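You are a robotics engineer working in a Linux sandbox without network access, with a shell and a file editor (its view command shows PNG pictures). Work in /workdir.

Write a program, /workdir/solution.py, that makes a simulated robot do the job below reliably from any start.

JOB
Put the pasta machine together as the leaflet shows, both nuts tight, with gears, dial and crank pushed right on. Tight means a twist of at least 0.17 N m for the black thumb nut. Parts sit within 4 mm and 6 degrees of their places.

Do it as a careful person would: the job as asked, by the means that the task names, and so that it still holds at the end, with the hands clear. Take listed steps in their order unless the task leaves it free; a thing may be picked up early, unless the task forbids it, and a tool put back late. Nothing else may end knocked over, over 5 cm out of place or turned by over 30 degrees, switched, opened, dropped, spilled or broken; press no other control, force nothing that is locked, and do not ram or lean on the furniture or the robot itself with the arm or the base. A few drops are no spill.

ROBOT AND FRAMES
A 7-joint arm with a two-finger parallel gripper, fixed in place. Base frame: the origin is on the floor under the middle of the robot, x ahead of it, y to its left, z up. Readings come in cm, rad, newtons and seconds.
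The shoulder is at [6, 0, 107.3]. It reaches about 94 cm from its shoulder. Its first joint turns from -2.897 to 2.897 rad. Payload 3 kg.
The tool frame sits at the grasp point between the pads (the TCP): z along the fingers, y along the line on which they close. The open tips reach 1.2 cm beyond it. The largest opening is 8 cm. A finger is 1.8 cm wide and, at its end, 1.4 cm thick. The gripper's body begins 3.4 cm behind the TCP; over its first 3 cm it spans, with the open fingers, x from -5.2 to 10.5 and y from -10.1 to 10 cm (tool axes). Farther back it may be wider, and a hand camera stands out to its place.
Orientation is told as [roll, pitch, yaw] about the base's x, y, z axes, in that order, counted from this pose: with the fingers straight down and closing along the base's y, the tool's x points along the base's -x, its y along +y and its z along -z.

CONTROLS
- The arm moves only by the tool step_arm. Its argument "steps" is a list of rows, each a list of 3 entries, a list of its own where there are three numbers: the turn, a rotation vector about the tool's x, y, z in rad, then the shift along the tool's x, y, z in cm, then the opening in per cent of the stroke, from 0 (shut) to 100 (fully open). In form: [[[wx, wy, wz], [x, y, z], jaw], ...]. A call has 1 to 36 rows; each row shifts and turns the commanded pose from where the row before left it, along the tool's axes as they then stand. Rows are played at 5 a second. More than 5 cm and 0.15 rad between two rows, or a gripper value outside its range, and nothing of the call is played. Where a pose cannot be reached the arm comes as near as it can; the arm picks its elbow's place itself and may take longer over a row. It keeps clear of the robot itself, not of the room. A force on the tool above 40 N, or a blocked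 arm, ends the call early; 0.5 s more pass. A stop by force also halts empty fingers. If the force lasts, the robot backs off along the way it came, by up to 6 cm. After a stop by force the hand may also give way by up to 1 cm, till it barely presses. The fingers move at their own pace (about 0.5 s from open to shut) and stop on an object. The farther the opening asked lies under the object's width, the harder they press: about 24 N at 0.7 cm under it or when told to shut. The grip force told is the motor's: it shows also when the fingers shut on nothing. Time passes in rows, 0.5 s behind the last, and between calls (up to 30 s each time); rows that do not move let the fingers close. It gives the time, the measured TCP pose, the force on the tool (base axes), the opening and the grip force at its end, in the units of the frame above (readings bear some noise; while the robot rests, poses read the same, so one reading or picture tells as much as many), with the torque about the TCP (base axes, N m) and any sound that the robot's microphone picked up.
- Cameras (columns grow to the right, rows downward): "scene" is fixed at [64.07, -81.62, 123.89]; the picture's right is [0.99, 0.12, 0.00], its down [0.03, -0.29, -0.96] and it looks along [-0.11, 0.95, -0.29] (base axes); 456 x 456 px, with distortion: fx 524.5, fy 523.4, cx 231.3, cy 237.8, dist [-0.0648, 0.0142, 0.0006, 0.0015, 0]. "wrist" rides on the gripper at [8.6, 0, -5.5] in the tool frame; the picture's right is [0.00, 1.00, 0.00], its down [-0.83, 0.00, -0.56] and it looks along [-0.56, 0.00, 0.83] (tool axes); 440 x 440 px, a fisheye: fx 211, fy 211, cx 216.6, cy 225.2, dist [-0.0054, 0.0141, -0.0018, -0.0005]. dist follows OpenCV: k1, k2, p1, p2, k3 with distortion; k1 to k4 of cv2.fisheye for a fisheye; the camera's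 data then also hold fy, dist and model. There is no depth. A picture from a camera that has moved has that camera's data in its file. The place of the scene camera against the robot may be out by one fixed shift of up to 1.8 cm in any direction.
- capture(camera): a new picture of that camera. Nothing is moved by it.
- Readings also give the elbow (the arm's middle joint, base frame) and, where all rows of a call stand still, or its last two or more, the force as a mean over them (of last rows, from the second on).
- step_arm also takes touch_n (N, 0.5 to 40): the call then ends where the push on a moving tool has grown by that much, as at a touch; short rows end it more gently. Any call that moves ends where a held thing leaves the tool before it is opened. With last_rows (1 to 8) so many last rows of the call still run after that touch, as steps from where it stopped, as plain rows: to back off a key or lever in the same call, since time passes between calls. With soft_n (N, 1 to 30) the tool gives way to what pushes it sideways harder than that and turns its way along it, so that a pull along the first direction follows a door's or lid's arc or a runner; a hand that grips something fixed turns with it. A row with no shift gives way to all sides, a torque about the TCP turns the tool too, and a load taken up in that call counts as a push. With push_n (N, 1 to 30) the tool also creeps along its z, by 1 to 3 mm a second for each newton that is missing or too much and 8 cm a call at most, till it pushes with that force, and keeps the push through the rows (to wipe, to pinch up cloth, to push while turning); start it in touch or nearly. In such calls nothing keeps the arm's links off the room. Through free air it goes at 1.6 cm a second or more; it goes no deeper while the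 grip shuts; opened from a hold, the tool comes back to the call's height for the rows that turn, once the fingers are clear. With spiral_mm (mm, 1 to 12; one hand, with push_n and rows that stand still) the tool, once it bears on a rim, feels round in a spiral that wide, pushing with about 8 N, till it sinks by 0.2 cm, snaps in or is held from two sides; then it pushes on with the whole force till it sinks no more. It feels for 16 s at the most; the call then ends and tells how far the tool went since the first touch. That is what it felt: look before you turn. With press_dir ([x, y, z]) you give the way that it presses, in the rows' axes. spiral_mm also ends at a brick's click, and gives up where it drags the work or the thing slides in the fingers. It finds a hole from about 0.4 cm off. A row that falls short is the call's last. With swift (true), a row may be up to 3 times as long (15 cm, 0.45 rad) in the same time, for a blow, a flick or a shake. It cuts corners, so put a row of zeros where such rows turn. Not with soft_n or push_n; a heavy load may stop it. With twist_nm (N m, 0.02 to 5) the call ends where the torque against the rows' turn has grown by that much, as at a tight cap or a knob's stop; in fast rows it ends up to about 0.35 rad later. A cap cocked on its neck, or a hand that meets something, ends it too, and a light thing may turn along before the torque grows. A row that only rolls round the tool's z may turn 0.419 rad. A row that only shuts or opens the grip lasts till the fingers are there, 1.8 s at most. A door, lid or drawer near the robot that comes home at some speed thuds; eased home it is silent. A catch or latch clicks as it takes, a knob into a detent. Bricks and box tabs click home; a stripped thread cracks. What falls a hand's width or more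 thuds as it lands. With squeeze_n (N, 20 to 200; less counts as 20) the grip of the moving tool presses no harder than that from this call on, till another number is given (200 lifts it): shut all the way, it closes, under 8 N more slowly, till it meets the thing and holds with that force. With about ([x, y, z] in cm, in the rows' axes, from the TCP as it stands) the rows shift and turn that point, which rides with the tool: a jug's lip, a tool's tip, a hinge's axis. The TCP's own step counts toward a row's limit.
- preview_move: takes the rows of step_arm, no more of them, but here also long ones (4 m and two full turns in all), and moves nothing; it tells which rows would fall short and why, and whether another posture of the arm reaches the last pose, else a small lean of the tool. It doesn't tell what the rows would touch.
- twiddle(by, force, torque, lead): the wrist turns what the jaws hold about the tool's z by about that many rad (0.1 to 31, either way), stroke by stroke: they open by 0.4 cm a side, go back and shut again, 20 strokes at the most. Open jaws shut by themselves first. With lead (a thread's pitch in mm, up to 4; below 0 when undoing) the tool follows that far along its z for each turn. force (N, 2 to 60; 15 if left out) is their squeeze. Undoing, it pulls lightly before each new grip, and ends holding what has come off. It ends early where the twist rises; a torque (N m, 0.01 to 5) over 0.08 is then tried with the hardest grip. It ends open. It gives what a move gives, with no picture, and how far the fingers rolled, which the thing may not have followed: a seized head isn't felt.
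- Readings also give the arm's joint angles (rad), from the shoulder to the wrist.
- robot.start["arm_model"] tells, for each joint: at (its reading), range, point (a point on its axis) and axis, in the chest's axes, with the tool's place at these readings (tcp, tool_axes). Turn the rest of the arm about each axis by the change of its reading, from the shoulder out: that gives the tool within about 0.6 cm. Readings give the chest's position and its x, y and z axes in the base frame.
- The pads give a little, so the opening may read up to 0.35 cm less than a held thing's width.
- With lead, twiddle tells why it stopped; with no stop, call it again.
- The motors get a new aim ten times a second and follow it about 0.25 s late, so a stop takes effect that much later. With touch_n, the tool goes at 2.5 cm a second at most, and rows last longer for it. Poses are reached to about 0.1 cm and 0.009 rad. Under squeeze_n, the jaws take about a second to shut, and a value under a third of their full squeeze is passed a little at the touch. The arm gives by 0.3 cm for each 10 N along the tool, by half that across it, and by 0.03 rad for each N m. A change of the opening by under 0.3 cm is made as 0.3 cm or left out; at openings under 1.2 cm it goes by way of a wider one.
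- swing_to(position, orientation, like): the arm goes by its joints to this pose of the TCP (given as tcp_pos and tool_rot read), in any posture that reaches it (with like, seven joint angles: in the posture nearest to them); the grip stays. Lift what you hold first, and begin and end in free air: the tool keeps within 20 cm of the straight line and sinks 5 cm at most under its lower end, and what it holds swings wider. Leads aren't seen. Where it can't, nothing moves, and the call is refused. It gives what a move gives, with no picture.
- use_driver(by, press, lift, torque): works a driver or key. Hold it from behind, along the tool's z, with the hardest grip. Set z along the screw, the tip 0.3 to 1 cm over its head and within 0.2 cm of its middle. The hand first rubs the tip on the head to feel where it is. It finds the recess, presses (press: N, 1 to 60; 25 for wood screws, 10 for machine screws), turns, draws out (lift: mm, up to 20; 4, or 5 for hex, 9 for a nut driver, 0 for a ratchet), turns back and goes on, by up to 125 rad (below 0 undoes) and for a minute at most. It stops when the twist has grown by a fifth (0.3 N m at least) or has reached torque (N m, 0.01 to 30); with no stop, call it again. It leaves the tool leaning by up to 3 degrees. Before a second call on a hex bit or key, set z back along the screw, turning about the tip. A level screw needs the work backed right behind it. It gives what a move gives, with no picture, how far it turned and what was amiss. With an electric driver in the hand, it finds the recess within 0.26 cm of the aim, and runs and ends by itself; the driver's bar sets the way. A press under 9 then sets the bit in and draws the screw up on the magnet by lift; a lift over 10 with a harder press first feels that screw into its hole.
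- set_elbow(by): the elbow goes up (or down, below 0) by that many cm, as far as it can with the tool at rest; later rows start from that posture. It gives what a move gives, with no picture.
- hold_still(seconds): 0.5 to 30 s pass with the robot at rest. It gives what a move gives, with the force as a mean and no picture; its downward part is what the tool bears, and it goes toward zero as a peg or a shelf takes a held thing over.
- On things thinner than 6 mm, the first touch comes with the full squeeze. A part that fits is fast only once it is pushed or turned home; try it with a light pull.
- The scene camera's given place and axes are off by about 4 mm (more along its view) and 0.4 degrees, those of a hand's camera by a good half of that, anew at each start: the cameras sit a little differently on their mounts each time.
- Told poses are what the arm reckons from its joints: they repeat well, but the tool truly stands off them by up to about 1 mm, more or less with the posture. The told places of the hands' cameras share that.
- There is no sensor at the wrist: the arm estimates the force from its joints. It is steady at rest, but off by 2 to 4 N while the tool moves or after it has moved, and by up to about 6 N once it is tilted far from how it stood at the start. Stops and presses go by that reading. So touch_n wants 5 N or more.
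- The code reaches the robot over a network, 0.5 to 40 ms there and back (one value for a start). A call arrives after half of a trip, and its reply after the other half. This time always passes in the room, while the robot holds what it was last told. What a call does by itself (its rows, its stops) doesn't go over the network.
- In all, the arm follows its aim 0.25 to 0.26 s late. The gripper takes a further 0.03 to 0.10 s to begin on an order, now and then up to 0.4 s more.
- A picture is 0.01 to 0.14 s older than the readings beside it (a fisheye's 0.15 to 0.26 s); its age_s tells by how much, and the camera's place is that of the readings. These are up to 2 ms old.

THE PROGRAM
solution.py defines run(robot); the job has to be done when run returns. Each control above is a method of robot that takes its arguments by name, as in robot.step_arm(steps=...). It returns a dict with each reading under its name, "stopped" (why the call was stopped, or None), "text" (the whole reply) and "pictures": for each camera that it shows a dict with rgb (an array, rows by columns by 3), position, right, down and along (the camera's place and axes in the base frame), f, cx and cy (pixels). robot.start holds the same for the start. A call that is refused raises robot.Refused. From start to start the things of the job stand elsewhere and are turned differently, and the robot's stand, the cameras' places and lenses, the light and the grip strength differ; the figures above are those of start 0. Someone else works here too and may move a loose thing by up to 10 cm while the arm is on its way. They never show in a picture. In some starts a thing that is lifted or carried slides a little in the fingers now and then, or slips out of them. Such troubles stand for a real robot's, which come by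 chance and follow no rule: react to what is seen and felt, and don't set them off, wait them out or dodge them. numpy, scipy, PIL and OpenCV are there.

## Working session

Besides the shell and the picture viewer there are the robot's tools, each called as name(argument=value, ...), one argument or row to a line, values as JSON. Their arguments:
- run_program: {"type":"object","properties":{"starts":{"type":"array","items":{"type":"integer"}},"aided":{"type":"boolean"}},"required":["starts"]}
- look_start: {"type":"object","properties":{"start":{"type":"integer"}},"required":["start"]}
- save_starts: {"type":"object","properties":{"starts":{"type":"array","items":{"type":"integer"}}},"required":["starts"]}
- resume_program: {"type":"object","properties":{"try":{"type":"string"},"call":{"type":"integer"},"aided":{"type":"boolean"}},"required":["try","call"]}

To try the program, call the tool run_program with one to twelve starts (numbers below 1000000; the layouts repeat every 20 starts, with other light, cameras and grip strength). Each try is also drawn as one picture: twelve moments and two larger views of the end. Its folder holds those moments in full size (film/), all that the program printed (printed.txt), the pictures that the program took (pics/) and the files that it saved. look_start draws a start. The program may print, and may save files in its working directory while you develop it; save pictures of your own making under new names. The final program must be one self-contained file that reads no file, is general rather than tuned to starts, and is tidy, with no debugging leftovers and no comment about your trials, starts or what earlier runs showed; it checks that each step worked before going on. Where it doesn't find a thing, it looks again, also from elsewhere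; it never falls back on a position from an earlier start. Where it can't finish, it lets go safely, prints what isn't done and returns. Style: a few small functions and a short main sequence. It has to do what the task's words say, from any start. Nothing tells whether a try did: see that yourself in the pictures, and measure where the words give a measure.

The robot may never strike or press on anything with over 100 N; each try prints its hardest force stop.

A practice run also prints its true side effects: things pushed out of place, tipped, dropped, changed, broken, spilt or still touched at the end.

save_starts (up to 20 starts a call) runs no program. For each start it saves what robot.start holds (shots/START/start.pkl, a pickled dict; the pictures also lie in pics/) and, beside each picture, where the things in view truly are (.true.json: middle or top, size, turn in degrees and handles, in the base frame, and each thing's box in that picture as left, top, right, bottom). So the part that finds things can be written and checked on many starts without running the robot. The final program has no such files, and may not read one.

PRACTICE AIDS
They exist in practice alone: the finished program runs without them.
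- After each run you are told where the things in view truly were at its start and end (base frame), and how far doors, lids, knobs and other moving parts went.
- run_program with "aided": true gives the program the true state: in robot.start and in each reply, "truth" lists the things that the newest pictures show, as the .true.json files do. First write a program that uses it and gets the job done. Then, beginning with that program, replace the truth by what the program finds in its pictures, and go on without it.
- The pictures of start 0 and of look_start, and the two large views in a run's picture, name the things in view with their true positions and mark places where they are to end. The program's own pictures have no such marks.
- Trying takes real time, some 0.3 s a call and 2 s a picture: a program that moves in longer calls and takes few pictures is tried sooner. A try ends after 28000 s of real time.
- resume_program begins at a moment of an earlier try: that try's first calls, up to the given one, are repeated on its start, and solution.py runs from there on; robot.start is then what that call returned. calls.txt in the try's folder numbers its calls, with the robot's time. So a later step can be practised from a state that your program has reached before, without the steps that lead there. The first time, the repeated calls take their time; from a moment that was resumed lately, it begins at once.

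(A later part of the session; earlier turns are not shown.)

```bash
cd /workdir; cat src/a_geo.py src/b_parts.py
```

```text
"""Assembles the pasta machine in the leaflet's order, guided by the wrist camera.

Lengths are in cm, angles in rad, forces in N. Poses are 4 x 4 matrices in the base frame.
"""
from contextlib import suppress
from dataclasses import dataclass
from functools import cached_property, lru_cache, partial
from itertools import product

import cv2
import numpy as np
from numpy.linalg import inv, norm
from scipy.spatial import ConvexHull
from scipy.spatial.transform import Rotation

X, Y, Z = np.eye(3)
DEGREE = np.pi / 180


class Setback(Exception):
    """A step did not work out."""


# ---------------------------------------------------------------- geometry

def unit(vectors):
    return vectors / (norm(vectors, axis=-1, keepdims=True) + 1e-12)


def dot(a, b):
    return (a * b).sum(-1)


def pose(place=(0, 0, 0), rotation=np.eye(3)):
    matrix = np.eye(4)
    matrix[:3, :3], matrix[:3, 3] = rotation, place
    return matrix


def turn(vector, place=(0, 0, 0)):
    """The pose that is turned by a rotation vector."""
    return pose(place, Rotation.from_rotvec(vector).as_matrix())


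def rotvec(matrix):
    return Rotation.from_matrix(matrix[:3, :3]).as_rotvec()


def tipping(start, end):
    """The shortest rotation vector from one direction to another."""
    return unit(np.cross(start + 1e-9 * Y, end)) * np.arccos(np.clip(start @ end, -1, 1))


def apply(matrix, points):
    return np.asarray(points) @ matrix[:3, :3].T + matrix[:3, 3]


def box(x, y, z):
    """Corners of a box; each span is a pair, or a half width about zero."""
    return np.array(list(product(*(span if np.ndim(span) else (-span, span) for span in (x, y, z)))), float)


def rod(axis, span, radius, at=(0, 0, 0)):
    """Corners of a cylinder along a coordinate axis."""
    angle = np.arange(24) * np.pi / 12
    ring = radius * (np.outer(np.cos(angle), np.roll(axis, 1)) + np.outer(np.sin(angle), np.roll(axis, 2)))
    return np.vstack([ring + axis * end + at for end in span])


def mirrored(corners, *axes):
    pieces = [corners]
    for axis in axes:
        pieces += [piece * (1 - 2 * axis) for piece in pieces]
    return pieces


class Solid:
    """A union of convex pieces, with points sampled along its edges."""

    def __init__(self, *pieces, spacing=0.25):
        hulls = [ConvexHull(piece) for piece in pieces]
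        planes = [np.unique(hull.equations.round(6) + 0.0, axis=0) for hull in hulls]
        self.pieces, self.corners = pieces, np.vstack(pieces)
        self.radius = norm(self.corners, axis=1).max()
        self.planes = np.vstack(planes)
        self.first = np.cumsum([0] + [len(each) for each in planes[:-1]])
        edges = np.array([row for hull in hulls for row in self.sample(hull, spacing)]).transpose(1, 0, 2)
        point, _, one, two = edges
        buried = np.maximum(self.depth(point + 0.02 * one - 0.01 * two), self.depth(point + 0.02 * two - 0.01 * one))
        self.edges = edges[:, buried < 0]
        self.skin = np.vstack([self.corners, self.edges[0, ::2]])

    @staticmethod
    def sample(hull, spacing):
        """Yields points on a hull's edges, each with the edge's direction and its two faces' normals."""
        for face, others in enumerate(hull.neighbors):
            for corner, other in enumerate(others):
                one, two = hull.equations[[face, other], :3]
                if face < other and one @ two < 0.9999:
                    a, b = hull.points[np.delete(hull.simplices[face], corner)]
                    count = max(1, round(norm(b - a) / spacing))
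                    yield from ([a + (b - a) * (n + 0.5) / count, unit(b - a), one, two] for n in range(count))

    def depth(self, points):
        """How deep points lie inside (negative: outside)."""
        height = self.planes[:, :3] @ points.T + self.planes[:, 3:]
        return -np.maximum.reduceat(height, self.first).min(0)

    def hides(self, eye, points):
        """Which points are hidden from the eye."""
        slope = self.planes[:, :3] @ (points - eye).T + 1e-12
        crossing = -(self.planes[:, :3] @ eye + self.planes[:, 3] + 0.01)[:, None] / slope
        enter = np.maximum.reduceat(np.where(slope < 0, crossing, 0), self.first)
        leave = np.minimum.reduceat(np.where(slope > 0, crossing, 1), self.first)
        return (enter < leave).any(0)

    def outline(self, eye):
        """The edge points that the eye sees, their directions, and which lie on a silhouette."""
        point, tangent, one, two = self.edges
        sees_one, sees_two = dot(eye - point, one) > 0, dot(eye - point, two) > 0
        keep = np.where(dot(one, two) > 0.9, sees_one ^ sees_two, sees_one | sees_two)
        keep[keep] = ~self.hides(eye, point[keep])
        return point[keep], tangent[keep], (sees_one ^ sees_two)[keep]


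@lru_cache(None)
def hand(width, whole=True):
    """The gripper in the tool frame; the whole of it includes the camera and the wrist."""
    half = width / 2
    pad = np.vstack([box(0.9, (half, half + 1.35), [1.2]), box(0.9, (half, half + 1.6), [-0.6])])
    knuckle = np.vstack([box(1.05, (half + 0.25, half + 1.65), [-0.6]), box(1.05, (half + 0.25, half + 2.8), (-2.2, -3.4))])
    front = [*mirrored(pad, Y), *mirrored(knuckle, Y), np.vstack([box(1.85, 10.1, (-3.4, -4)), box(2.4, 10.1, (-9, -10))])]
    rest = [box((-5.2, -2), 1.7, (-4.6, -10)), box((7.7, 10.5), 1.4, (-4.7, -8)),
            box((2, 7.7), 1.4, (-6.5, -10)), box(5, 5, (-10.5, -30))]
    return Solid(*front, *rest * whole, spacing=0.5)


# ---------------------------------------------------------------- the parts

TABLE, BOARD = 74.5, 75.3
STUDS = [(7.8, -4.1, 0), (-7.8, 4.1, 0)]
FLANGES = mirrored(box((0.55, 0.82), (2.72, 3.57), 1.23), X, Y)
BEARING = [box(0.55, 2.98, (-1.23, 0.78)), box(0.55, 0.83, (0.78, 1.23)),
           *mirrored(box(0.55, (1.87, 2.98), (0.78, 1.23)), Y), *FLANGES]
HALF_TURN = [pose(), turn(Z * np.pi)]


def spun(axis, step=15):
    return [turn(axis * angle * DEGREE) for angle in range(0, 360, step)]


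@dataclass(eq=False)
class Kind:
    """A sort of part: how it looks, how it may lie and where it may be pinched."""
    name: str
    colour: str
    shape: Solid
    pinches: tuple = ()         # each a point, the closing direction and the width
    ups: tuple = (Z,)           # its directions that may point up at rest, the usual one first
    twins: tuple = (pose(),)    # the turns that make no difference to it
    fixture: tuple = ()         # the stand that it comes on


@dataclass(eq=False)
class Thing:
    kind: Kind
    pose: np.ndarray
    score: float = 0

    @property
    def shape(self):
        return self.kind.shape

    @property
    def place(self):
        return self.pose[:3, 3]


FRAME = Kind("frame", "red", Solid(
    box(9.96, 6.44, (0.11, 1.2)), *mirrored(box((7.32, 8.28), 4.97, (1.2, 5)), X),
    *mirrored(np.vstack([box((7.32, 8.28), (3.06, 4.97), (5, 9.75)), box((7.32, 8.28), (3.2, 4.97), (9.75, 10.01))]), X, Y),
    *(rod(Z, (10.01, 12.05), 0.3, stud) for stud in STUDS),
    *mirrored(box((6.64, 7.32), (1.25, 1.5), (3.65, 4.78)), X, Y),
    *mirrored(box((6.64, 7.32), (2.1, 2.36), (3.65, 4.78)), X, Y)))
CATCHER = Kind("flour catcher", "grey", Solid(
    box(6.38, 4.96, (0, 0.15)), *mirrored(box(6.38, (4.83, 4.96), (0.15, 1.55)), Y),
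    *mirrored(box((6.25, 6.38), 4.83, (0.15, 1.55)), X), box(1.45, (-5.58, -4.96), (0.4, 2.57))),
    [((0, -5.22, 1.5), Y, 0.75), ((0, 4.92, 1.25), Y, 0.15), ((3.2, -4.92, 1.25), Y, 0.15), ((-3.2, -4.92, 1.25), Y, 0.15)])
WIPER = Kind("wiper", "yellow", Solid(box(7.2, 0.2, 1.1)),
             [((x, 0, 0.7), Y, 0.4) for x in (0, -2.5, 2.5, -5, 5)], fixture=[box(5, 0.7, (-1.1, -0.3))])
LOWER = Kind("lower bearing", "black", Solid(*BEARING, spacing=0.15),
             [((0, 0, 0.6), X, 1.1), ((0, 0, 0.3), Y, 7.2)], (Z, X, -X, -Z), HALF_TURN)
UPPER = Kind("upper bearing", "white", Solid(*(piece * (1, 1, -1) for piece in BEARING), spacing=0.15),
             [((0, 0, 0.85), X, 1.1), ((0, 0, 0.3), Y, 7.2)], (Z, X, -X, -Z), HALF_TURN)
ROLLER = Kind("roller", "grey", Solid(rod(X, (-6.8, 6.8), 1.25), rod(X, (-11, 11), 0.4), spacing=0.35),
              [((0, 0, 0), Y, 2.5)], twins=spun(X), fixture=[box(5.5, 1.3, (-1.65, -0.8))])
COVER = Kind("cover", "grey", Solid(
    *mirrored(box((6.82, 8.8), 5.1, 0.3), X), *mirrored(box(6.82, (1.3, 2.6), 0.3), Y),
    *mirrored(box((5.57, 6.82), 1.3, 0.3), X), *(rod(Z, (-0.3, 0.33), 0.38, stud) for stud in STUDS)),
    [((0, 0, 0), Y, 5.2)], (Z, -Z))
NUT = Kind("thumb nut", "black", Solid(
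    rod(Z, (-0.16, 0.8), 1.28), rod(Z, (-0.8, -0.16), 0.65), rod(Z, (0, 0.83), 0.36), spacing=0.15),
    [((0, 0, 0.3), Y, 2.55)], (Z, X, -Z), spun(Z))
HOPPER = Kind("hopper", "red", Solid(
    *mirrored(box(5.5, (2.12, 2.4), (0.19, 1.9)), Y),
    *mirrored(np.vstack([box(5.5, (2.12, 2.4), (0.18, 0.19)), box(5.5, (0.7, 1.38), (-1.25, -1.24))]), Y),
    *mirrored(np.vstack([box((5.22, 5.5), 2.12, (0.19, 1.9)), box((5.22, 5.5), 0.7, (-1.9, -1.24))]), X),
    *mirrored(box(5.5, (0.7, 0.92), (-1.9, -1.24)), Y)),
    [((0, 0, 1.3), Y, 4.8), ((5.36, 0, 1.3), X, 0.28), ((-5.36, 0, 1.3), X, 0.28)])
GEAR = Kind("gear", "brass", Solid(
    rod(X, (-1.1, 0.1), 1.28), rod(X, (0.1, 1.1), 0.75), rod(X, (-1.13, 1.13), 0.43), spacing=0.15),
    [((1.25, 0, 0), Y, 1.5), ((-0.3, 0, 0), Y, 2.55)], (Z, X, -X), spun(X), [box((-1.1, 0.1), 1.3, (-1.65, -0.8))])
DIAL = Kind("dial", "blue", Solid(rod(X, (-1.4, 1.4), 1.6), rod(X, (0, 1.43), 0.48), spacing=0.15),
            [((-0.2, 0, 0), Y, 3.2)], (Z, -X, X), spun(X), [box(1, 1.6, (-1.9, -1))])
CRANK = Kind("crank", "plain", Solid(
    rod(X, (0.1, 3.87), 0.8), rod(X, (1.5, 3.9), 0.46), box((0.1, 0.6), (0, 5), 0.56),
    rod(X, (-3.85, 0.1), 0.77, (0, 4.8, 0)), spacing=0.15),
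    [(point, spin[:3, 1], 1.57) for point in ((-1.3, 4.8, 0), (1.7, 0, 0)) for spin in spun(X)[:12]],
    (Z, unit(Z - 0.3 * Y), unit(Z + 0.3 * Y), -Z))
STOCK = {CATCHER: 1, COVER: 1, ROLLER: 2, HOPPER: 1, DIAL: 1, CRANK: 1, WIPER: 2, GEAR: 2, LOWER: 2, UPPER: 2, NUT: 2}


LOOSE = (LOWER, UPPER, NUT)
```

```bash
cd /workdir; cat src/c_see.py
```

```text
# ---------------------------------------------------------------- seeing

MOUNT = pose((8.567, 0, -5.46), np.array([[0, 1, 0], unit(np.array([-0.827, 0, -0.562])),
                                          unit(np.array([-0.562, 0, 0.827]))]).T)


def ramp(value, zero, one):
    return np.clip((value - zero) / (one - zero), 0, 1)


class View:
    """A picture of the wrist camera, with the poses of the tool and the camera."""

    def __init__(self, picture, width, mount):
        self.rgb = picture["rgb"].astype(np.float32)
        self.focal = np.array([picture["f"], picture["fy"]])
        self.middle = np.array([picture["cx"], picture["cy"]])
        self.bend = np.r_[picture["dist"][::-1], 1]
        axes = Rotation.from_matrix(np.transpose([picture["right"], picture["down"], picture["along"]]))
        self.tool = pose(picture["position"], axes.as_matrix()) @ inv(MOUNT)
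        self.camera = self.tool @ mount
        self.hand = Thing(Kind("hand", "", hand(round(max(0, width - 0.1), 1), False)), self.tool)

    @property
    def eye(self):
        return self.camera[:3, 3]

    def project(self, points):
        local = (points - self.eye) @ self.camera[:3, :3]
        angle = np.arctan2(norm(local[..., :2], axis=-1), local[..., 2])
        return unit(local[..., :2]) * (angle * np.polyval(self.bend, angle ** 2))[..., None] * self.focal + self.middle

    @cached_property
    def colours(self):
        """For each colour how surely each pixel has it, judged against the wood in the picture."""
        rgb = cv2.GaussianBlur(self.rgb, (0, 0), 0.6) + 3
        red, green, blue = rgb.transpose(2, 0, 1)
        wood = (red > 1.6 * blue) & (green > 0.55 * red) & (green > 1.2 * blue) & (red > 90)
        red, green, blue = np.log(rgb / np.median(rgb[wood], 0) if wood.any() else rgb / 150).transpose(2, 0, 1)
        greenish, bluish = green - red, blue - green
        neutral = ramp(greenish, -0.3, -0.1) * ramp(greenish, 0.55, 0.4)
        grey, black = ramp(bluish, 0.1, 0.25) * neutral, ramp(bluish - red, 0.6, 0.9) * neutral
        return {"red": ramp(greenish, -0.1, -0.35) * ramp(bluish, -0.3, -0.1), "blue": ramp(greenish, 0.35, 0.55),
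                "black": black, "grey": grey * ramp(red, -0.9, -0.6),
                "white": grey * ramp(red, -0.45, -0.2), "brass": ramp(bluish, -0.15, -0.4),
                "yellow": ramp(1.5 * greenish - bluish, 0.12, 0.3), "plain": np.maximum(black, grey), "light": rgb.mean(-1),
                "wood": ramp(abs(bluish - 0.05), 0.25, 0.15) * neutral * ramp(red, -0.8, -0.6)}

    def sample(self, pixels, colour=None):
        image = self.colours[colour] if colour else self.rgb
        return cv2.remap(image, pixels.astype(np.float32), None, cv2.INTER_CUBIC)

    def covers(self, pixels):
        return (norm(pixels - self.middle, axis=-1) < 218) & (np.abs(pixels - 220).max(-1) < 214)

    def sees(self, points, others):
        """Which points are in the picture and not behind the hand or other things."""
        keep = self.covers(self.project(points))
        sights = points - self.eye
        for other in [self.hand, *others]:
            offset = other.place - self.eye
            miss = offset - sights * np.clip(sights @ offset / dot(sights, sights), 0, 1)[:, None]
            near, back = keep & (norm(miss, axis=1) < other.shape.radius), inv(other.pose)
            if near.any():
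                keep[near] = ~other.shape.hides(apply(back, self.eye), apply(back, points[near]))
        return keep

    def outline(self, shape, place, others):
        points, tangents, rim = shape.outline(apply(inv(place), self.eye))
        keep = self.sees(apply(place, points), others)
        return points[keep], tangents[keep], rim[keep]

    def edges(self, points, tangents, reach):
        """Pixel offsets to the picture's nearest edges, their change with each point, and their weights."""
        pixels = self.project(points)
        along = unit(self.project(points + 0.05 * tangents) - pixels)
        across = along[:, ::-1] * (1, -1)
        slopes = np.stack([dot(self.project(points + axis / 1000) - pixels, across) for axis in (X, Y, Z)], 1) * 1000
        steps = np.arange(-round(3 * reach) - 2, round(3 * reach) + 3) / 2
        profile = sum(self.sample((pixels + k * along)[:, None] + steps[:, None] * across[:, None]) for k in (-1, 0, 1))
        change = norm(profile[:, 2:] - profile[:, :-2], axis=2) / 3
        before, peak, after, steps = change[:, :-2], change[:, 1:-1], change[:, 2:], steps[2:-2]
        merit = ((peak >= before) & (peak > after)) * np.sqrt(peak) * np.exp(-(steps / reach) ** 2)
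        best = np.arange(len(merit)), merit.argmax(1)
        before, peak, after = before[best], peak[best], after[best]
        offsets = steps[best[1]] + np.clip((before - after) / np.minimum(before - 2 * peak + after, -1e-6), -1, 1) / 4
        return offsets, slopes, (merit[best] > 0) * peak ** 2 / (peak ** 2 + 144) / (1 + (2.5 * offsets / reach) ** 2) ** 2


def outlines(views, shape, place, others):
    pairs = [(view, view.outline(shape, place, others)) for view in views]
    return [(view, outline) for view, outline in pairs if len(outline[0]) > 8]


def edge_terms(view, outline, place, reach, *bases):
    """Edge offsets and weights of a placed outline, with their change under a small motion in each basis."""
    points = apply(place, outline[0])
    offsets, slopes, weights = view.edges(points, outline[1] @ place[:3, :3].T, reach)
    columns = [part @ basis[:3, :3] for basis in bases for part in (slopes, np.cross(points - basis[:3, 3], slopes))]
    return np.hstack(columns), offsets, weights


def solve(terms, stiffness, drift):
    """One weighted least-squares step, held back toward zero drift."""
    change, offsets, weights = (np.concatenate(each) for each in zip(*terms))
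    weighted = change.T * weights / 3
    return np.linalg.solve(weighted @ change + np.diag(stiffness), weighted @ offsets - stiffness * drift)


def fit(shape, start, views, others, spread, reach=0.5, basis=None):
    """Lays a shape's edges on the pictures. Returns its pose and the share of its silhouette that is seen.

    The spread is how far the start may be off: three shifts and three turns, in the basis.
    """
    basis = pose(start[:3, 3]) if basis is None else basis
    place, drift, seen = start, np.zeros(6), []
    for step, share in enumerate(np.linspace(1, 0, 8)):
        seen = seen if step % 4 else outlines(views, shape, place, others)
        if not seen:
            return start, 0.0
        pixels = [reach * view.focal[0] / norm(view.eye - start[:3, 3]) for view, _ in seen]
        terms = [edge_terms(view, outline, place, 1.5 * max(1, far / 1.5) ** share, basis)
                 for (view, outline), far in zip(seen, pixels)]
        drift += solve(terms, np.array(spread, float) ** -2, drift)
        place = basis @ turn(drift[3:], drift[:3]) @ inv(basis) @ start
    rims = np.concatenate([outline[2] for _, outline in seen])
    change, _, weights = (np.concatenate(each)[rims] for each in zip(*terms))
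    facing = unit(change[:, :3] @ basis[:2, :3].T)
    return place, np.trace(np.linalg.solve(facing.T @ facing + 2 * np.eye(2), facing.T * (weights > 0.12) @ facing)) / 2


def refit(thing, views, others, spread, slides, basis=None):
    """Follows a thing that may have moved: fits it from where it was and from slides off that, while they help."""
    basis = thing.pose if basis is None else basis
    thing.pose, thing.score = fit(thing.shape, thing.pose, views, others, spread, 0.3, basis)
    for _ in range(5):
        results = []
        for slide in [sign * move for move in np.diag(slides) if move.any() for sign in (1, -1)]:
            start = basis @ turn(slide[3:], slide[:3]) @ inv(basis) @ thing.pose
            place, score = fit(thing.shape, start, views, others, np.maximum(spread, abs(slide) / 2), 0.4, basis)
            results.append((score - (0.12 if slide[3:].any() else 0.07), score, place))
        merit, score, place = max(results, key=lambda result: result[0])
        if merit < thing.score:
            break
        thing.pose, thing.score = place, score


def calibrate(place, views):
    """Finds the frame's pose and the camera's true mount together. Returns how well each view agrees, and the two."""
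    mount = MOUNT
    for reach in np.geomspace(18, 1.5, 30):
        for view in views:
            view.camera = view.tool @ mount
        terms = [edge_terms(view, outline, place, reach, place, view.camera)
                 for view, outline in outlines(views, FRAME.shape, place, [])]
        error = inv(MOUNT) @ mount
        drift = np.r_[0, 0, place[2, 3] - TABLE, tipping(Z, place[:3, 2]) @ place[:3, :3], -error[:3, 3], -rotvec(error)]
        step = solve(terms, np.array([2, 2, 0.1, 0.003, 0.003, 0.2, 0.3, 0.3, 0.45] + [0.007] * 3) ** -2, drift)
        place, mount = place @ turn(step[3:6], step[:3]), mount @ turn(-step[9:], -step[6:9])
    return [fit(FRAME.shape, place, [view], [], [1e-3] * 6, 0.1)[1] for view in views], place, mount
```

```bash
cd /workdir; cat src/d_find.py src/e_arm.py
```

```text
# ---------------------------------------------------------------- finding

CELL = 0.25


class Chart:
    """The colours of a square of the table from above, blended from views; near views count most."""

    def __init__(self, views, centre, half, floor=TABLE):
        steps = np.arange(-half, half, CELL)
        self.views, self.floor = views, floor
        self.grid = np.stack(np.meshgrid(centre[0] + steps, centre[1] + steps, floor + 2), -1)[:, :, 0]
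        self.pixels = [view.project(self.grid) for view in views]
        rays = [self.grid - view.eye for view in views]
        weights = np.array([view.covers(pixels) * (unit(ray) @ view.tool[:3, 2] > 0.4) * (30 / norm(ray, axis=-1)) ** 8
                            for view, pixels, ray in zip(views, self.pixels, rays)], np.float32)
        self.weights = weights / (weights.sum(0) + 1e-6)

    def __getitem__(self, colour):
        return sum(weight * view.sample(pixels, colour)
                   for view, pixels, weight in zip(self.views, self.pixels, self.weights))


def template(shape, attitude):
    """A filter that answers to a shape's footprint in one colour, with other colours round it."""
    half = int(shape.radius / CELL) + 8
    inside = np.zeros((2 * half + 1,) * 2, np.uint8)
    for piece in shape.pieces:
        corners = (apply(attitude, piece)[:, :2] / CELL + half) * 16
        cv2.fillConvexPoly(inside, cv2.convexHull(corners.astype(np.int32)), 1, shift=4)
    gap = cv2.distanceTransform(1 - inside, cv2.DIST_L2, 3) * CELL
    around = (gap > 0.5) & (gap < 1.4)
    return (inside / inside.sum() - around / around.sum()).astype(np.float32)


def resting(kind, up, heading, place):
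    """The kind's pose on a level surface at the place."""
    attitude = turn(Z * heading) @ turn(tipping(up, Z))
    return pose(place - Z * apply(attitude, kind.shape.corners)[:, 2].min()) @ attitude


def guesses(kind, up, chart, others, count):
    """Yields the poses at which the kind's footprint matches the chart best."""
    colours = chart[kind.colour]
    headings = np.linspace(0, 2 * np.pi, 8 * int(2 + kind.shape.radius), endpoint=False)
    best, index = np.full(colours.shape, -1.0), np.zeros(colours.shape, int)
    for number, heading in enumerate(headings):
        match = cv2.filter2D(colours, -1, template(kind.shape, resting(kind, up, heading, 0) * (1, 1, 1, 0)))
        index[match > best], best = number, np.maximum(best, match)
    while count and best.max() > 0.15:
        peak = np.unravel_index(best.argmax(), best.shape)
        best[norm(chart.grid - chart.grid[peak], axis=-1) < 2.5] = -1
        starts = [resting(kind, up, headings[index[peak]] + extra, np.r_[chart.grid[peak][:2], height])
                  for extra in np.arange(0, 6.2, np.pi / 2 if kind.shape.radius < 3 else np.pi)
                  for height in ([TABLE] if kind is FRAME else [chart.floor + 0.2, chart.floor + 1.2])]
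        if all(overlap(Thing(kind, starts[-1]), other) < 0.5 for other in others):
            count -= 1
            yield starts


def nearest(views, place, count=3):
    seeing = [view for view in views if view.covers(view.project(place))]
    return sorted(seeing, key=lambda view: norm(view.eye - place))[:count]


def tint(thing, views, others):
    """The share of a thing's picture that has its colour."""
    points = apply(thing.pose, np.vstack([0.3 * piece.mean(0) + 0.7 * piece for piece in thing.shape.pieces]))
    shares = [view.sample(view.project(points)[None], thing.kind.colour)[0][view.sees(points, others)] for view in views]
    return np.concatenate([[0], *shares]).mean()


def overlap(one, two):
    """How deep two things reach into each other (negative: the gap between them)."""
    gap = norm(one.place - two.place) - one.shape.radius - two.shape.radius
    if gap > 1:
        return -gap
    return max(a.shape.depth(apply(inv(a.pose) @ b.pose, b.shape.skin)).max() for a, b in ((one, two), (two, one)))


def on_wood(thing, views):
    """The share of a ring round a thing that shows bare wood."""
    ring = apply(pose(np.r_[thing.place[:2], BOARD]), rod(Z, [0], thing.shape.radius + 1))
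    return np.mean([view.sample(view.project(ring)[None], "wood") for view in views] or [0])


def examine(kind, start, views, others, facing):
    """Fits a part near a pose and scores it; it scores more upright, on the table and facing the usual way."""
    views = nearest(views, start[:3, 3])
    lean = 0.15 if kind.shape.radius < 5 else 0.02
    place, edges = fit(kind.shape, start, views, others, [0.5, 0.5, 0.5, lean, lean, 0.15], 0.6)
    thing = Thing(kind, place)
    sunk = max(0, TABLE - 0.2 - apply(place, kind.shape.corners)[:, 2].min())
    unusual = 0.02 * norm(tipping(place[2, :3], Z)) + 0.06 * (1 - place[:3, 0] @ facing) * (kind not in LOOSE)
    on_frame = any(other.kind is FRAME and norm((other.place - thing.place)[:2]) < 11 for other in others)
    looks = min(1, 0.3 + 1.4 * tint(thing, views, others)) * min(1, 0.5 + 0.3 * on_frame + 1.5 * on_wood(thing, views))
    thing.score = edges * looks - sunk - unusual
    return thing


def best(things):
    return max(things, key=lambda thing: thing.score)


def polish(thing, views, others, facing):
    """Fits again from poses round the thing's, for as long as that helps."""
    for step in (1.2, 0.5):
        for _ in range(3):
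            moves = [move for way in (X, Y, Z, -X, -Y, -Z)
                     for move in (pose(step * way), turn(way * step / (1 + thing.shape.radius)))]
            starts = [thing.pose] + [thing.pose @ move for move in moves]
            before, thing = thing.score, best([thing] + [examine(thing.kind, start, views, others, facing)
                                                         for start in starts])
            if thing.score < before + 0.04:
                break
    return thing


def apart(thing, others):
    return all(overlap(thing, other) < 0.15 and norm(thing.place - other.place) > 1.5 for other in others)


def search(kind, chart, others, facing, count=1, hints=()):
    """The best matches for a kind in the chart, apart from all known things."""
    groups = [starts for up in kind.ups for starts in guesses(kind, up, chart, others, count + 2)]
    matches = [best(examine(kind, start, chart.views, others, facing) for start in starts)
               for starts in groups + [[hint] for hint in hints]]
    matches = sorted((thing for thing in matches if thing.score > 0.15), key=lambda thing: -thing.score)
    found = []
    while len(found) < count and matches:
        rivals = [polish(thing, chart.views, others + found, facing)
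                  for thing in matches[:4] if thing.score > matches[0].score - 0.25]
        good = [thing for thing in rivals if thing.score > 0.33 and apart(thing, others + found)]
        found += [best(good)] if good else []
        matches = [thing for thing in matches if apart(thing, found)] if good else matches[len(rivals):]
    return found


def find_leaflet(chart, frame, parts):
    """The leaflet as an obstacle: a wall that leans back from the near edge of the largest white sheet."""
    local = apply(inv(frame.pose), chart.grid)
    paper = ((chart["white"] > 0.5) & (local[..., 1] > 10) & (abs(local[..., 0]) < 50)).astype(np.uint8)
    for part in parts:
        paper[norm(chart.grid - part.place, axis=-1) < min(7.5, part.shape.radius)] = 0
    sheets = cv2.findContours(cv2.morphologyEx(paper, cv2.MORPH_CLOSE, np.ones((5, 5))), cv2.RETR_EXTERNAL, 2)[0]
    if not sheets or max(map(cv2.contourArea, sheets)) * CELL ** 2 < 250:
        return []
    columns, rows = cv2.approxPolyDP(cv2.convexHull(max(sheets, key=cv2.contourArea)), 6, True)[:, 0].T
    corners = chart.grid[rows, columns] * (1, 1, 0) + Z * TABLE
    a, b = max(zip(corners, np.roll(corners, -1, 0)), key=lambda edge: (edge[1] - edge[0]) @ frame.pose[:3, 0])
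    wall = np.vstack([box(norm(b - a) / 2 + 1, (0, 25), (0, 0.1)), box(norm(b - a) / 2 + 1, (16, 25), (28, 29))])
    return [Thing(Kind("leaflet", "white", Solid(wall, spacing=0.5)),
                  turn(Z * np.arctan2(*(b - a)[1::-1]), (a + b) / 2))]


def find_spots(chart, things):
    """Bare, level places on the table between the things, at an easy reach; the best first."""
    disc = cv2.getStructuringElement(cv2.MORPH_ELLIPSE, (33, 33))
    light = cv2.GaussianBlur(np.log(chart["light"] + 10), (0, 0), 1)
    roughness = cv2.dilate(np.hypot(*np.gradient(light)), disc)
    bare = cv2.erode(cv2.GaussianBlur(chart["wood"], (0, 0), 2), disc)
    hull = ConvexHull(np.vstack([apply(thing.pose, thing.shape.corners) for thing in things])[:, :2])
    outside = (chart.grid[..., :2] @ hull.equations[:, :2].T + hull.equations[:, 2]).max(-1)
    cost = 15 * roughness - bare + abs(norm(chart.grid[..., :2] - SHOULDER[:2], axis=-1) - 48) / 40 + 9 * (outside > 0)
    spots = []
    for _ in range(5):
        spots.append(chart.grid[np.unravel_index(cost.argmin(), cost.shape)] * (1, 1, 0) + TABLE * Z)
        cost[norm(chart.grid - spots[-1], axis=-1) < 7] = np.inf
    return spots


# ---------------------------------------------------------------- moving

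SHOULDER = np.array([6, 0, 107.3])
DOWN = pose(rotation=np.diag([-1.0, 1, -1]))
OVERHEAD = TABLE + 15.2     # above this the hand clears all things but the leaflet
TOUCH = 8


def polar(tool):
    """A tool pose as range, bearing, height, wrist roll and lean; straight lines in these suit the arm."""
    x, y, z = tool[:3, 3] - SHOULDER
    bearing, lean = np.arctan2(y, x), tipping(-Z, tool[:3, 2])
    heading = rotvec(turn(-lean) @ tool @ DOWN)[2]
    roll = (heading - bearing + 0.75 * np.pi) % (2 * np.pi) - 0.75 * np.pi
    return np.r_[np.hypot(x, y), bearing, z, roll, apply(turn(-Z * bearing), lean)]


def cartesian(values):
    span, bearing, z, roll = values[:4]
    return turn(Z * bearing, SHOULDER) @ turn(values[4:], (span, 0, z)) @ turn(Z * roll) @ DOWN


def divided(poses, stride):
    """The path through the poses in steps that one row may take."""
    path = [poses[0]]
    for start, end in zip(poses, poses[1:]):
        move = inv(start) @ end
        shift, spin = move[:3, 3], rotvec(move)
        count = int(max(norm(shift) / stride, norm(spin) / 0.14)) + 1
        path += [start @ turn(spin * share, shift * share) for share in np.arange(1, count + 1) / count]
    return path


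class Arm:
    """Moves the tool and the fingers, and keeps the newest readings."""

    def __init__(self, robot):
        self.robot, self.mount, self.bias = robot, MOUNT, np.zeros(3)
        self.read(robot.start)
        self.opening = self.width

    def read(self, reply, aim=None):
        """Takes in a reply. The aim is the commanded pose, which the tool misses by a little."""
        attitude = Rotation.from_euler("xyz", reply["tool_rot"]).as_matrix()
        self.tool = self.aim = pose(reply["tcp_pos"] + self.bias, attitude) @ DOWN
        self.width, self.twist = reply["width"], reply["wrist_torque"][2]
        if aim is not None and not reply["stopped"]:
            miss = inv(aim) @ self.tool
            self.aim = aim @ turn(rotvec(miss) / 4, miss[:3, 3] / 4)
        return reply["stopped"]

    def look(self):
        view = View(self.robot.capture(camera="wrist")["pictures"]["wrist"], self.width, self.mount)
        offset = view.tool[:3, 3] - self.tool[:3, 3]
        self.bias, self.tool, self.aim = self.bias + offset, view.tool, pose(offset) @ self.aim
        return view

    def follow(self, poses, stride=4.0, **options):
        """Moves through the poses and comes to rest. Returns why it was stopped, if it was."""
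        path = divided([self.aim, *poses, poses[-1], poses[-1]], stride)
        for first in range(0, len(path) - 1, 36):
            stretch = path[first:first + 37]
            moves = [inv(start) @ end for start, end in zip(stretch, stretch[1:])]
            rows = [[rotvec(move).tolist(), move[:3, 3].tolist(), min(100, self.opening / 0.08)] for move in moves]
            if stopped := self.read(self.robot.step_arm(steps=rows, **options), stretch[-1]):
                return stopped

    def roll(self, angle, **options):
        """Rolls the tool about its own axis. Returns why it was stopped, if it was."""
        count = int(abs(angle) / 0.4) + 1
        rows = [[[0, 0, step], [0, 0, 0], self.opening / 0.08] for step in [angle / count] * count + [0, 0]]
        return self.read(self.robot.step_arm(steps=rows, **options), self.aim @ turn(Z * angle))

    def mean_twist(self):
        """The torque against rolling on, as a mean over a few small steps."""
        twists = []
        for _ in range(7):
            self.roll(0.04)
            twists.append(self.twist)
        return np.mean(twists)

    def grope(self, direction):
        """Presses on lightly and feels round in a spiral till what it holds slips in."""
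        self.follow([self.aim], push_n=8, spiral_mm=4, press_dir=(direction @ self.tool[:3, :3]).tolist())

    def feel(self, goal, force=TOUCH, stride=1.0):
        """Moves straight on till it arrives or touches. Returns how far short it is."""
        self.follow([goal], stride, touch_n=force)
        return norm(goal[:3, 3] - self.tool[:3, 3])

    def reach(self, goal):
        if self.feel(goal) > 0.4:
            raise Setback("something is in the way")

    def shift(self, vector):
        return self.feel(pose(vector) @ self.aim, 25)

    def jaws(self, opening):
        self.opening = float(opening)
        self.follow([self.aim] * 3)

    def travel(self, goal, load=np.zeros((0, 3))):
        """Goes up, across and gently down to the goal; the load is the corners of what it holds."""
        start, end = polar(self.tool), polar(goal)
        size = abs(end - start) @ (1 / 4, 20, 1 / 4, 7.5, 7.5, 7.5, 7.5)
        arc = [cartesian(start + (end - start) * share) for share in np.linspace(0, 1, int(size / 1.3) + 2)]
        points = np.vstack([hand(8).corners, load])
        height = max(OVERHEAD - (points @ tool[2, :3]).min() for tool in arc)
        arc = [pose(Z * max(0, height - tool[2, 3])) @ tool for tool in arc]
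        stopped = self.follow(arc)
        if stopped or norm(arc[-1][:3, 3] - self.tool[:3, 3]) > 1.5:
            raise Setback(stopped or "the arm can't get there")
        if norm(goal[:3, 3] - self.tool[:3, 3]) > 1:
            self.reach(goal)
```

```bash
cd /workdir; cat src/f_plan.py src/g_steps.py src/h_job.py
```

```text
# ---------------------------------------------------------------- choosing grips

@dataclass(eq=False)
class Grip:
    tool: np.ndarray    # the tool's pose in the part's frame
    width: float
    cost: float


@dataclass
class Plan:
    grip: Grip
    start: np.ndarray   # the part's pose now, or a twin of it
    end: np.ndarray     # the part's pose when let go
    room: float         # the free space round the fingers at the start


def gripper(tool, width):
    return Thing(Kind("hand", "", hand(round(width, 1))), tool)


@lru_cache(None)
def grips(kind):
    """All ways to pinch a part without touching the rest of it."""
    found, part = [], Thing(kind, pose())
    for (point, across, width), spin, flip, bite in product(kind.pinches, spun(Y), HALF_TURN, (0.9, 0.6, 0.4)):
        tool = turn(tipping(Y, across), point) @ spin @ flip @ pose(Z * (bite - 1.2))
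        unusual = 0.05 * norm(np.subtract(point, kind.pinches[0][0])) + 0.3 * (width != kind.pinches[0][2])
        if overlap(gripper(tool, width + 0.3), part) < -0.07:
            found.append(Grip(tool, width, unusual + 1.2 * (0.9 - bite) ** 2))
    return found


def effort(tools, steepest=1.15):
    """How awkward tool poses are for the arm; endless where it can't take them."""
    place, x, z = tools[..., :3, 3] - SHOULDER, tools[..., :3, 0], tools[..., :3, 2]
    outward = unit(place * (1, 1, 0))
    ahead = unit(outward - z * dot(outward, z)[..., None])
    wrist = place - 20.7 * z - 8.8 * ahead
    roll = (np.arctan2(dot(np.cross(ahead, x), z), -dot(ahead, x)) + 0.75 * np.pi) % (2 * np.pi) - 1.0 * np.pi
    sideways = abs(dot(z, np.cross(Z, outward)))
    lean = np.arccos(np.clip(-z[..., 2], -1, 1))
    margin = np.min([(71.5 - norm(wrist, axis=-1)) / 6, (norm(wrist[..., :2], axis=-1) - 18) / 10,
                     (2.8 - abs(roll) - 0.5 * sideways) / 0.6], 0)
    return np.where((margin > 0) & (lean < steepest), lean ** 2 + 0.6 * np.maximum(0, 1 - margin) ** 2, np.inf)


def room(tool, width, way, obstacles, floor):
    """The least free space round the opened hand at a pose, as it draws back, and along a way."""
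    least = 1.0
    for shift in (0 * Z, -1.5 * tool[:3, 2], way / 2, way, -4 * tool[:3, 2]):
        opened = gripper(pose(shift) @ tool, width + 0.6)
        heights = apply(opened.pose, opened.shape.corners)[:, 2]
        fingers = opened.shape.corners[:, 2] > -1
        least = min(least, heights[fingers].min() - floor + 0.1, heights[~fingers].min() - BOARD)
        for other in obstacles:
            if least > 0.07 and norm(other.place - tool[:3, 3]) < other.shape.radius + 18:
                least = min(least, -overlap(opened, other))
    return least


def cheapest(estimates, actual):
    """The lowest actual cost with its details, trying only options whose low estimate could win."""
    lowest = (np.inf,)
    for number in np.argsort(estimates):
        if estimates[number] >= lowest[0]:
            break
        lowest = min(lowest, actual(number), key=lambda option: option[0])
    return lowest


def roomiest(grip, places, efforts, way, obstacles, floor):
    """Of the part's poses the one that is best to reach with a grip, with its cost and free space."""
    def actual(number):
        free = room(places[number] @ grip.tool, grip.width, way, obstacles, floor)
        return efforts[number] + (0.05 / free - 0.05 if free > 0.07 else np.inf), places[number], free
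    return cheapest(efforts, actual)


def plan(part, ends, fees, way, obstacles, steepest=1.15):
    """The best grip that can both take the part and leave it at one of the end poses, or None."""
    options = grips(part.kind)
    held = np.array([grip.tool for grip in options])[:, None]
    starts = part.pose @ np.array(part.kind.twins)
    floor = min(BOARD, apply(part.pose, part.shape.corners)[:, 2].min())
    tips = (starts @ held)[..., 2, :] @ (0, 0, 1.2, 1) - abs((starts @ held)[..., 2, :2]) @ (0.9, 2.5)
    taking, leaving = effort(starts @ held) + 0.4 * (tips < BOARD), effort(np.array(ends) @ held, steepest) + fees

    def actual(number):
        grip = options[number]
        take = roomiest(grip, starts, taking[number], 3 * Z, obstacles, floor)
        leave = roomiest(grip, ends, leaving[number], way, obstacles, TABLE) if take[0] < np.inf else take
        return (grip.cost + take[0] + leave[0], Plan(grip, take[1], leave[1], take[2])) if leave[0] < np.inf else leave

    choice = cheapest(taking.min(1) + leaving.min(1) + [grip.cost for grip in options], actual)
    return choice[1] if choice[0] < np.inf else None


def pusher(point, direction, gap, obstacles):
    """The best pose of the nearly shut hand whose tips touch a point from a direction, or None."""
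    tips = box(0.9, gap / 2 + 1.4, [1.2])
    slant, side = tipping(-Z, direction), unit(np.cross(direction, Z + 0.01 * X))
    level = turn(Z * np.arctan2(side[1], side[0]))
    tools = []
    for share, sway, roll in product((0.17, 0.33, 0.5, 0.67), (0, -0.3, 0.3), spun(Z, 90)):
        tool = turn(slant * share) @ turn(np.cross(side, Z) * sway) @ level @ roll @ DOWN
        corners = apply(tool, tips)
        leading = corners[corners @ direction > (corners @ direction).max() - 0.01].mean(0)
        tools.append(pose(point - leading + 0.4 * (tool[:3, 2] - direction * (tool[:3, 2] @ direction))) @ tool)
    efforts = effort(np.array(tools))

    def actual(number):
        free = room(tools[number], gap - 0.6, -2 * direction, obstacles, TABLE)
        return efforts[number] + (0.05 / free if free > 0.07 else np.inf), tools[number]

    choice = cheapest(efforts, actual)
    return choice[1] if choice[0] < np.inf else None


# ---------------------------------------------------------------- the leaflet's steps

@dataclass
class Step:
    kind: Kind
    seat: tuple                     # where the part belongs in the frame
    way: np.ndarray                 # from where it is let go to just clear of what it slides into
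    drops: tuple = (0 * X,)         # where it may be let go, from its seat; fingers push it the rest of the way
    shove: tuple = ()               # the point of it that they push on, and the direction
    gap: float = 0                  # their opening, to pass a shaft
    slack: float = 0.3              # how far short of there a light push may leave it


def shaft_step(kind, x, y, back):
    """A part that is pushed onto a roller's shaft by its back."""
    out = np.sign(x) * X
    return Step(kind, (x, y, 7.42), 2.9 * out, [short * out for short in (0, 0.5, 1, 1.55)], (back * X, -out), 1.2, 0.5)


STEPS = [
    Step(CATCHER, (0, 0, 1.2), 4.2 * Z, [-3.6 * Y], ((0, -5.6, 1.6), Y), slack=0.6),
    Step(WIPER, (0, 1.8, 4.9), 1.6 * Z), Step(WIPER, (0, -1.8, 4.9), 1.6 * Z),
    Step(LOWER, (-7.8, 0, 6.25), 5.3 * Z), Step(LOWER, (7.8, 0, 6.25), 5.3 * Z),
    Step(ROLLER, (0, -1.35, 7.42), 1.4 * Z), Step(ROLLER, (0, 1.35, 7.42), 1.4 * Z, [0 * Z, 0.55 * Z]),
    Step(UPPER, (-7.8, 0, 8.75), 2.8 * Z), Step(UPPER, (7.8, 0, 8.75), 2.8 * Z),
    Step(COVER, (0, 0, 10.31), 2.4 * Z),
    *(Step(NUT, stud + 11.3 * Z, 1.9 * Z, shove=(0.8 * Z, -Z), slack=0.9) for stud in STUDS),
    Step(HOPPER, (0, 0, 11.7), 1.1 * Z),
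    shaft_step(GEAR, 9.55, 1.35, 1.1), shaft_step(GEAR, 9.55, -1.35, 1.1),
    shaft_step(DIAL, -10.07, 1.35, -1.4), shaft_step(CRANK, -12.5, -1.35, 0.1),
]


# ---------------------------------------------------------------- looking round

def viewpoint(eye, heading, pitch=0):
    """The tool pose that puts the camera at the eye, as nearly as the arm's reach allows."""
    attitude = turn(Z * heading) @ turn(Y * pitch) @ DOWN
    values = polar(pose(eye - apply(attitude, MOUNT[:3, 3])) @ attitude)
    values[0], values[3] = np.clip(values[0], 32, 74), np.clip(values[3], -1.8, 3.4)
    return cartesian(values)


def bearing(place):
    return np.arctan2(*(place - SHOULDER)[1::-1])


class Bench:
    """What is known of the things on the table."""

    def __init__(self, robot):
        self.arm = Arm(robot)
        self.frame, self.level, self.surveys = None, TABLE, 0
        self.mounted, self.loose, self.fixed = [], [], []
        self.homes, self.spots = [], []     # the parts as they stood on their stands; bare places on the table

    def others(self, *parts):
        return [thing for thing in [self.frame, *self.mounted, *self.loose] if thing not in parts]

    def glance(self, eye, heading, pitch=0):
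        self.arm.opening = 8
        self.arm.travel(viewpoint(eye, heading, pitch))
        return self.arm.look()

    def frame_glance(self, eye, heading, pitch=0):
        return self.glance(apply(self.frame.pose, eye), rotvec(self.frame.pose)[2] + heading * DEGREE, pitch)

    def frame_views(self, x):
        return [self.frame_glance((x, -12, 22.5), 90), self.frame_glance((x + np.copysign(8, x), 0, 22.5), 90)]

    def sight_frame(self):
        """Looks round till it sees the frame. Returns its rough place."""
        views = [self.arm.look()]
        for heading in (0, 0.9, -0.9, 0.45, -0.45, None):
            for frame in search(FRAME, Chart(views, SHOULDER + 30 * X, 65), [], 0 * X):
                return frame.place
            if heading is not None:
                views.append(self.glance(apply(turn(Z * heading, SHOULDER), (32, 0, 5)), heading))
        raise Setback("the frame is not in sight")

    def seek_frame(self, place):
        """Finds the frame near a place, its front toward the robot. Returns its pose and the views."""
        outward = unit((place - SHOULDER) * (1, 1, 0))
        views = [self.glance(place + 32 * Z - back * outward, bearing(place)) for back in (16, 4)]
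        for frame in search(FRAME, Chart(views, place, 24), [], 0 * X):
            heading = rotvec(frame.pose)[2] + np.pi * (frame.pose[:3, 1] @ outward < 0)
            return turn(Z * heading, np.r_[frame.place[:2], self.level]), views
        raise Setback("the frame is not in sight")

    def find_frame(self):
        """Finds the frame, and on it the camera's true mount."""
        place, views = self.seek_frame(self.sight_frame())
        self.frame = Thing(FRAME, place)
        views += [self.frame_glance((-3, -1, 25), 20, 0.35), self.frame_glance((0, -16, 21), 90, -0.45),
                  self.frame_glance((3, 0, 25), 180, 0.35)]
        results = [calibrate(place @ pose((x, y, 0)), views) for x, y in ((0, 0), (0.5, 0.5), (-0.5, -0.5))]
        scores, place, mount = max(results, key=lambda result: sum(result[0]))
        if min(scores) < max(0.35, 0.7 * max(scores)):
            raise Setback("the frame has moved")
        self.frame.pose, self.arm.mount, self.level = place, mount, place[2, 3]

    def shift_frame(self, place):
        for thing in [*self.mounted, self.frame]:
            thing.pose = place @ inv(self.frame.pose) @ thing.pose

    def refit_frame(self, views, *hiding):
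        frame = Thing(FRAME, turn(Z * rotvec(self.frame.pose)[2], np.r_[self.frame.place[:2], self.level]))
        refit(frame, views, self.mounted + list(hiding), [0.1, 0.1, 0.01, 1e-4, 1e-4, 0.01], [0.4, 0.4, 0, 0, 0, 0.04])
        self.frame.score = frame.score
        if frame.score < 0.35:
            raise Setback("the frame is not where it was")
        self.shift_frame(frame.pose)

    def check_frame(self):
        """Makes sure of the frame's place, and follows it if it has been moved."""
        try:
            self.refit_frame(self.frame_views(0))
        except Setback:
            self.shift_frame(self.seek_frame(self.frame.place)[0])
            self.refit_frame(self.frame_views(0))

    def survey(self):
        """Looks the table over, each time from other places, and finds the parts that are not yet mounted."""
        places = [(x, -20) for x in (0, -21, -42)] + [(x, 3) for x in (-42, -21, 0, 21, 42)] + [(42, -20), (21, -20)]
        aside, ahead = [(0, 0), (10, -9), (-10, 6), (5, -4)][self.surveys % 4]
        views = [self.frame_glance((x + aside, y + ahead, 28 - 4 * bool(self.surveys)), 90) for x, y in places]
        chart, self.loose = Chart(views, self.frame.place, 60), []
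        for kind, count in STOCK.items():
            wanted = count - sum(part.kind is kind for part in self.mounted)
            self.loose += search(kind, chart, self.others(), self.frame.pose[:3, 0], wanted)
        if not self.surveys:
            self.homes = [Thing(part.kind, part.pose) for part in self.loose if part.kind.fixture]
            self.fixed = [Thing(Kind("stand", "", Solid(*home.kind.fixture)), home.pose) for home in self.homes]
            self.fixed += find_leaflet(chart, self.frame, self.loose)
            self.spots = find_spots(Chart(views, self.frame.place, 60, TABLE - 1.6), self.others())
        self.surveys += 1

    def locate(self, part):
        """Looks closely for a part round where it was last seen. Returns the views."""
        heading = bearing(part.place)
        views = [self.glance(apply(turn(Z * heading, part.place * (1, 1, 0)), (back, side, TABLE + 22.5)), heading)
                 for back, side in ((-13, -7), (-3, 7))]
        by_frame = norm((part.place - self.frame.place)[:2]) < 16
        found = [thing for floor in TABLE + np.array([0, 4.5, 7.5, 10][:1 + 3 * by_frame])
                 for thing in search(part.kind, Chart(views, part.place, 13 + part.shape.radius, floor),
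                                     self.others(part), self.frame.pose[:3, 0], hints=[part.pose])]
        if not found:
            self.loose.remove(part)
            raise Setback(f"the {part.kind.name} is not where it was")
        part.pose = best(found).pose
        return views

    def inspect(self, part, step):
        """Looks closely at a part on the frame. Returns the views."""
        views, local = self.frame_views(step.seat[0]), inv(self.frame.pose) @ part.pose
        self.refit_frame(views, part)
        part.pose = self.frame.pose @ local
        if part.kind is CRANK:
            part.pose = max((fit(part.shape, part.pose @ spin, views, self.others(part), [0.2] * 3 + [0.2, 0.02, 0.02])
                             for spin in spun(X, 10)), key=lambda result: result[1])[0]
        refit(part, views, self.others(part), [0.1] * 3 + [0.01] * 3, [0.4] * 3 + [0.5 / part.shape.radius] * 3,
              pose(part.place, self.frame.pose[:3, :3]))
        return views

    def offset(self, part, step):
        """How far a part is from its seat, in the frame's axes."""
        return apply(inv(self.frame.pose), part.place) - step.seat
```

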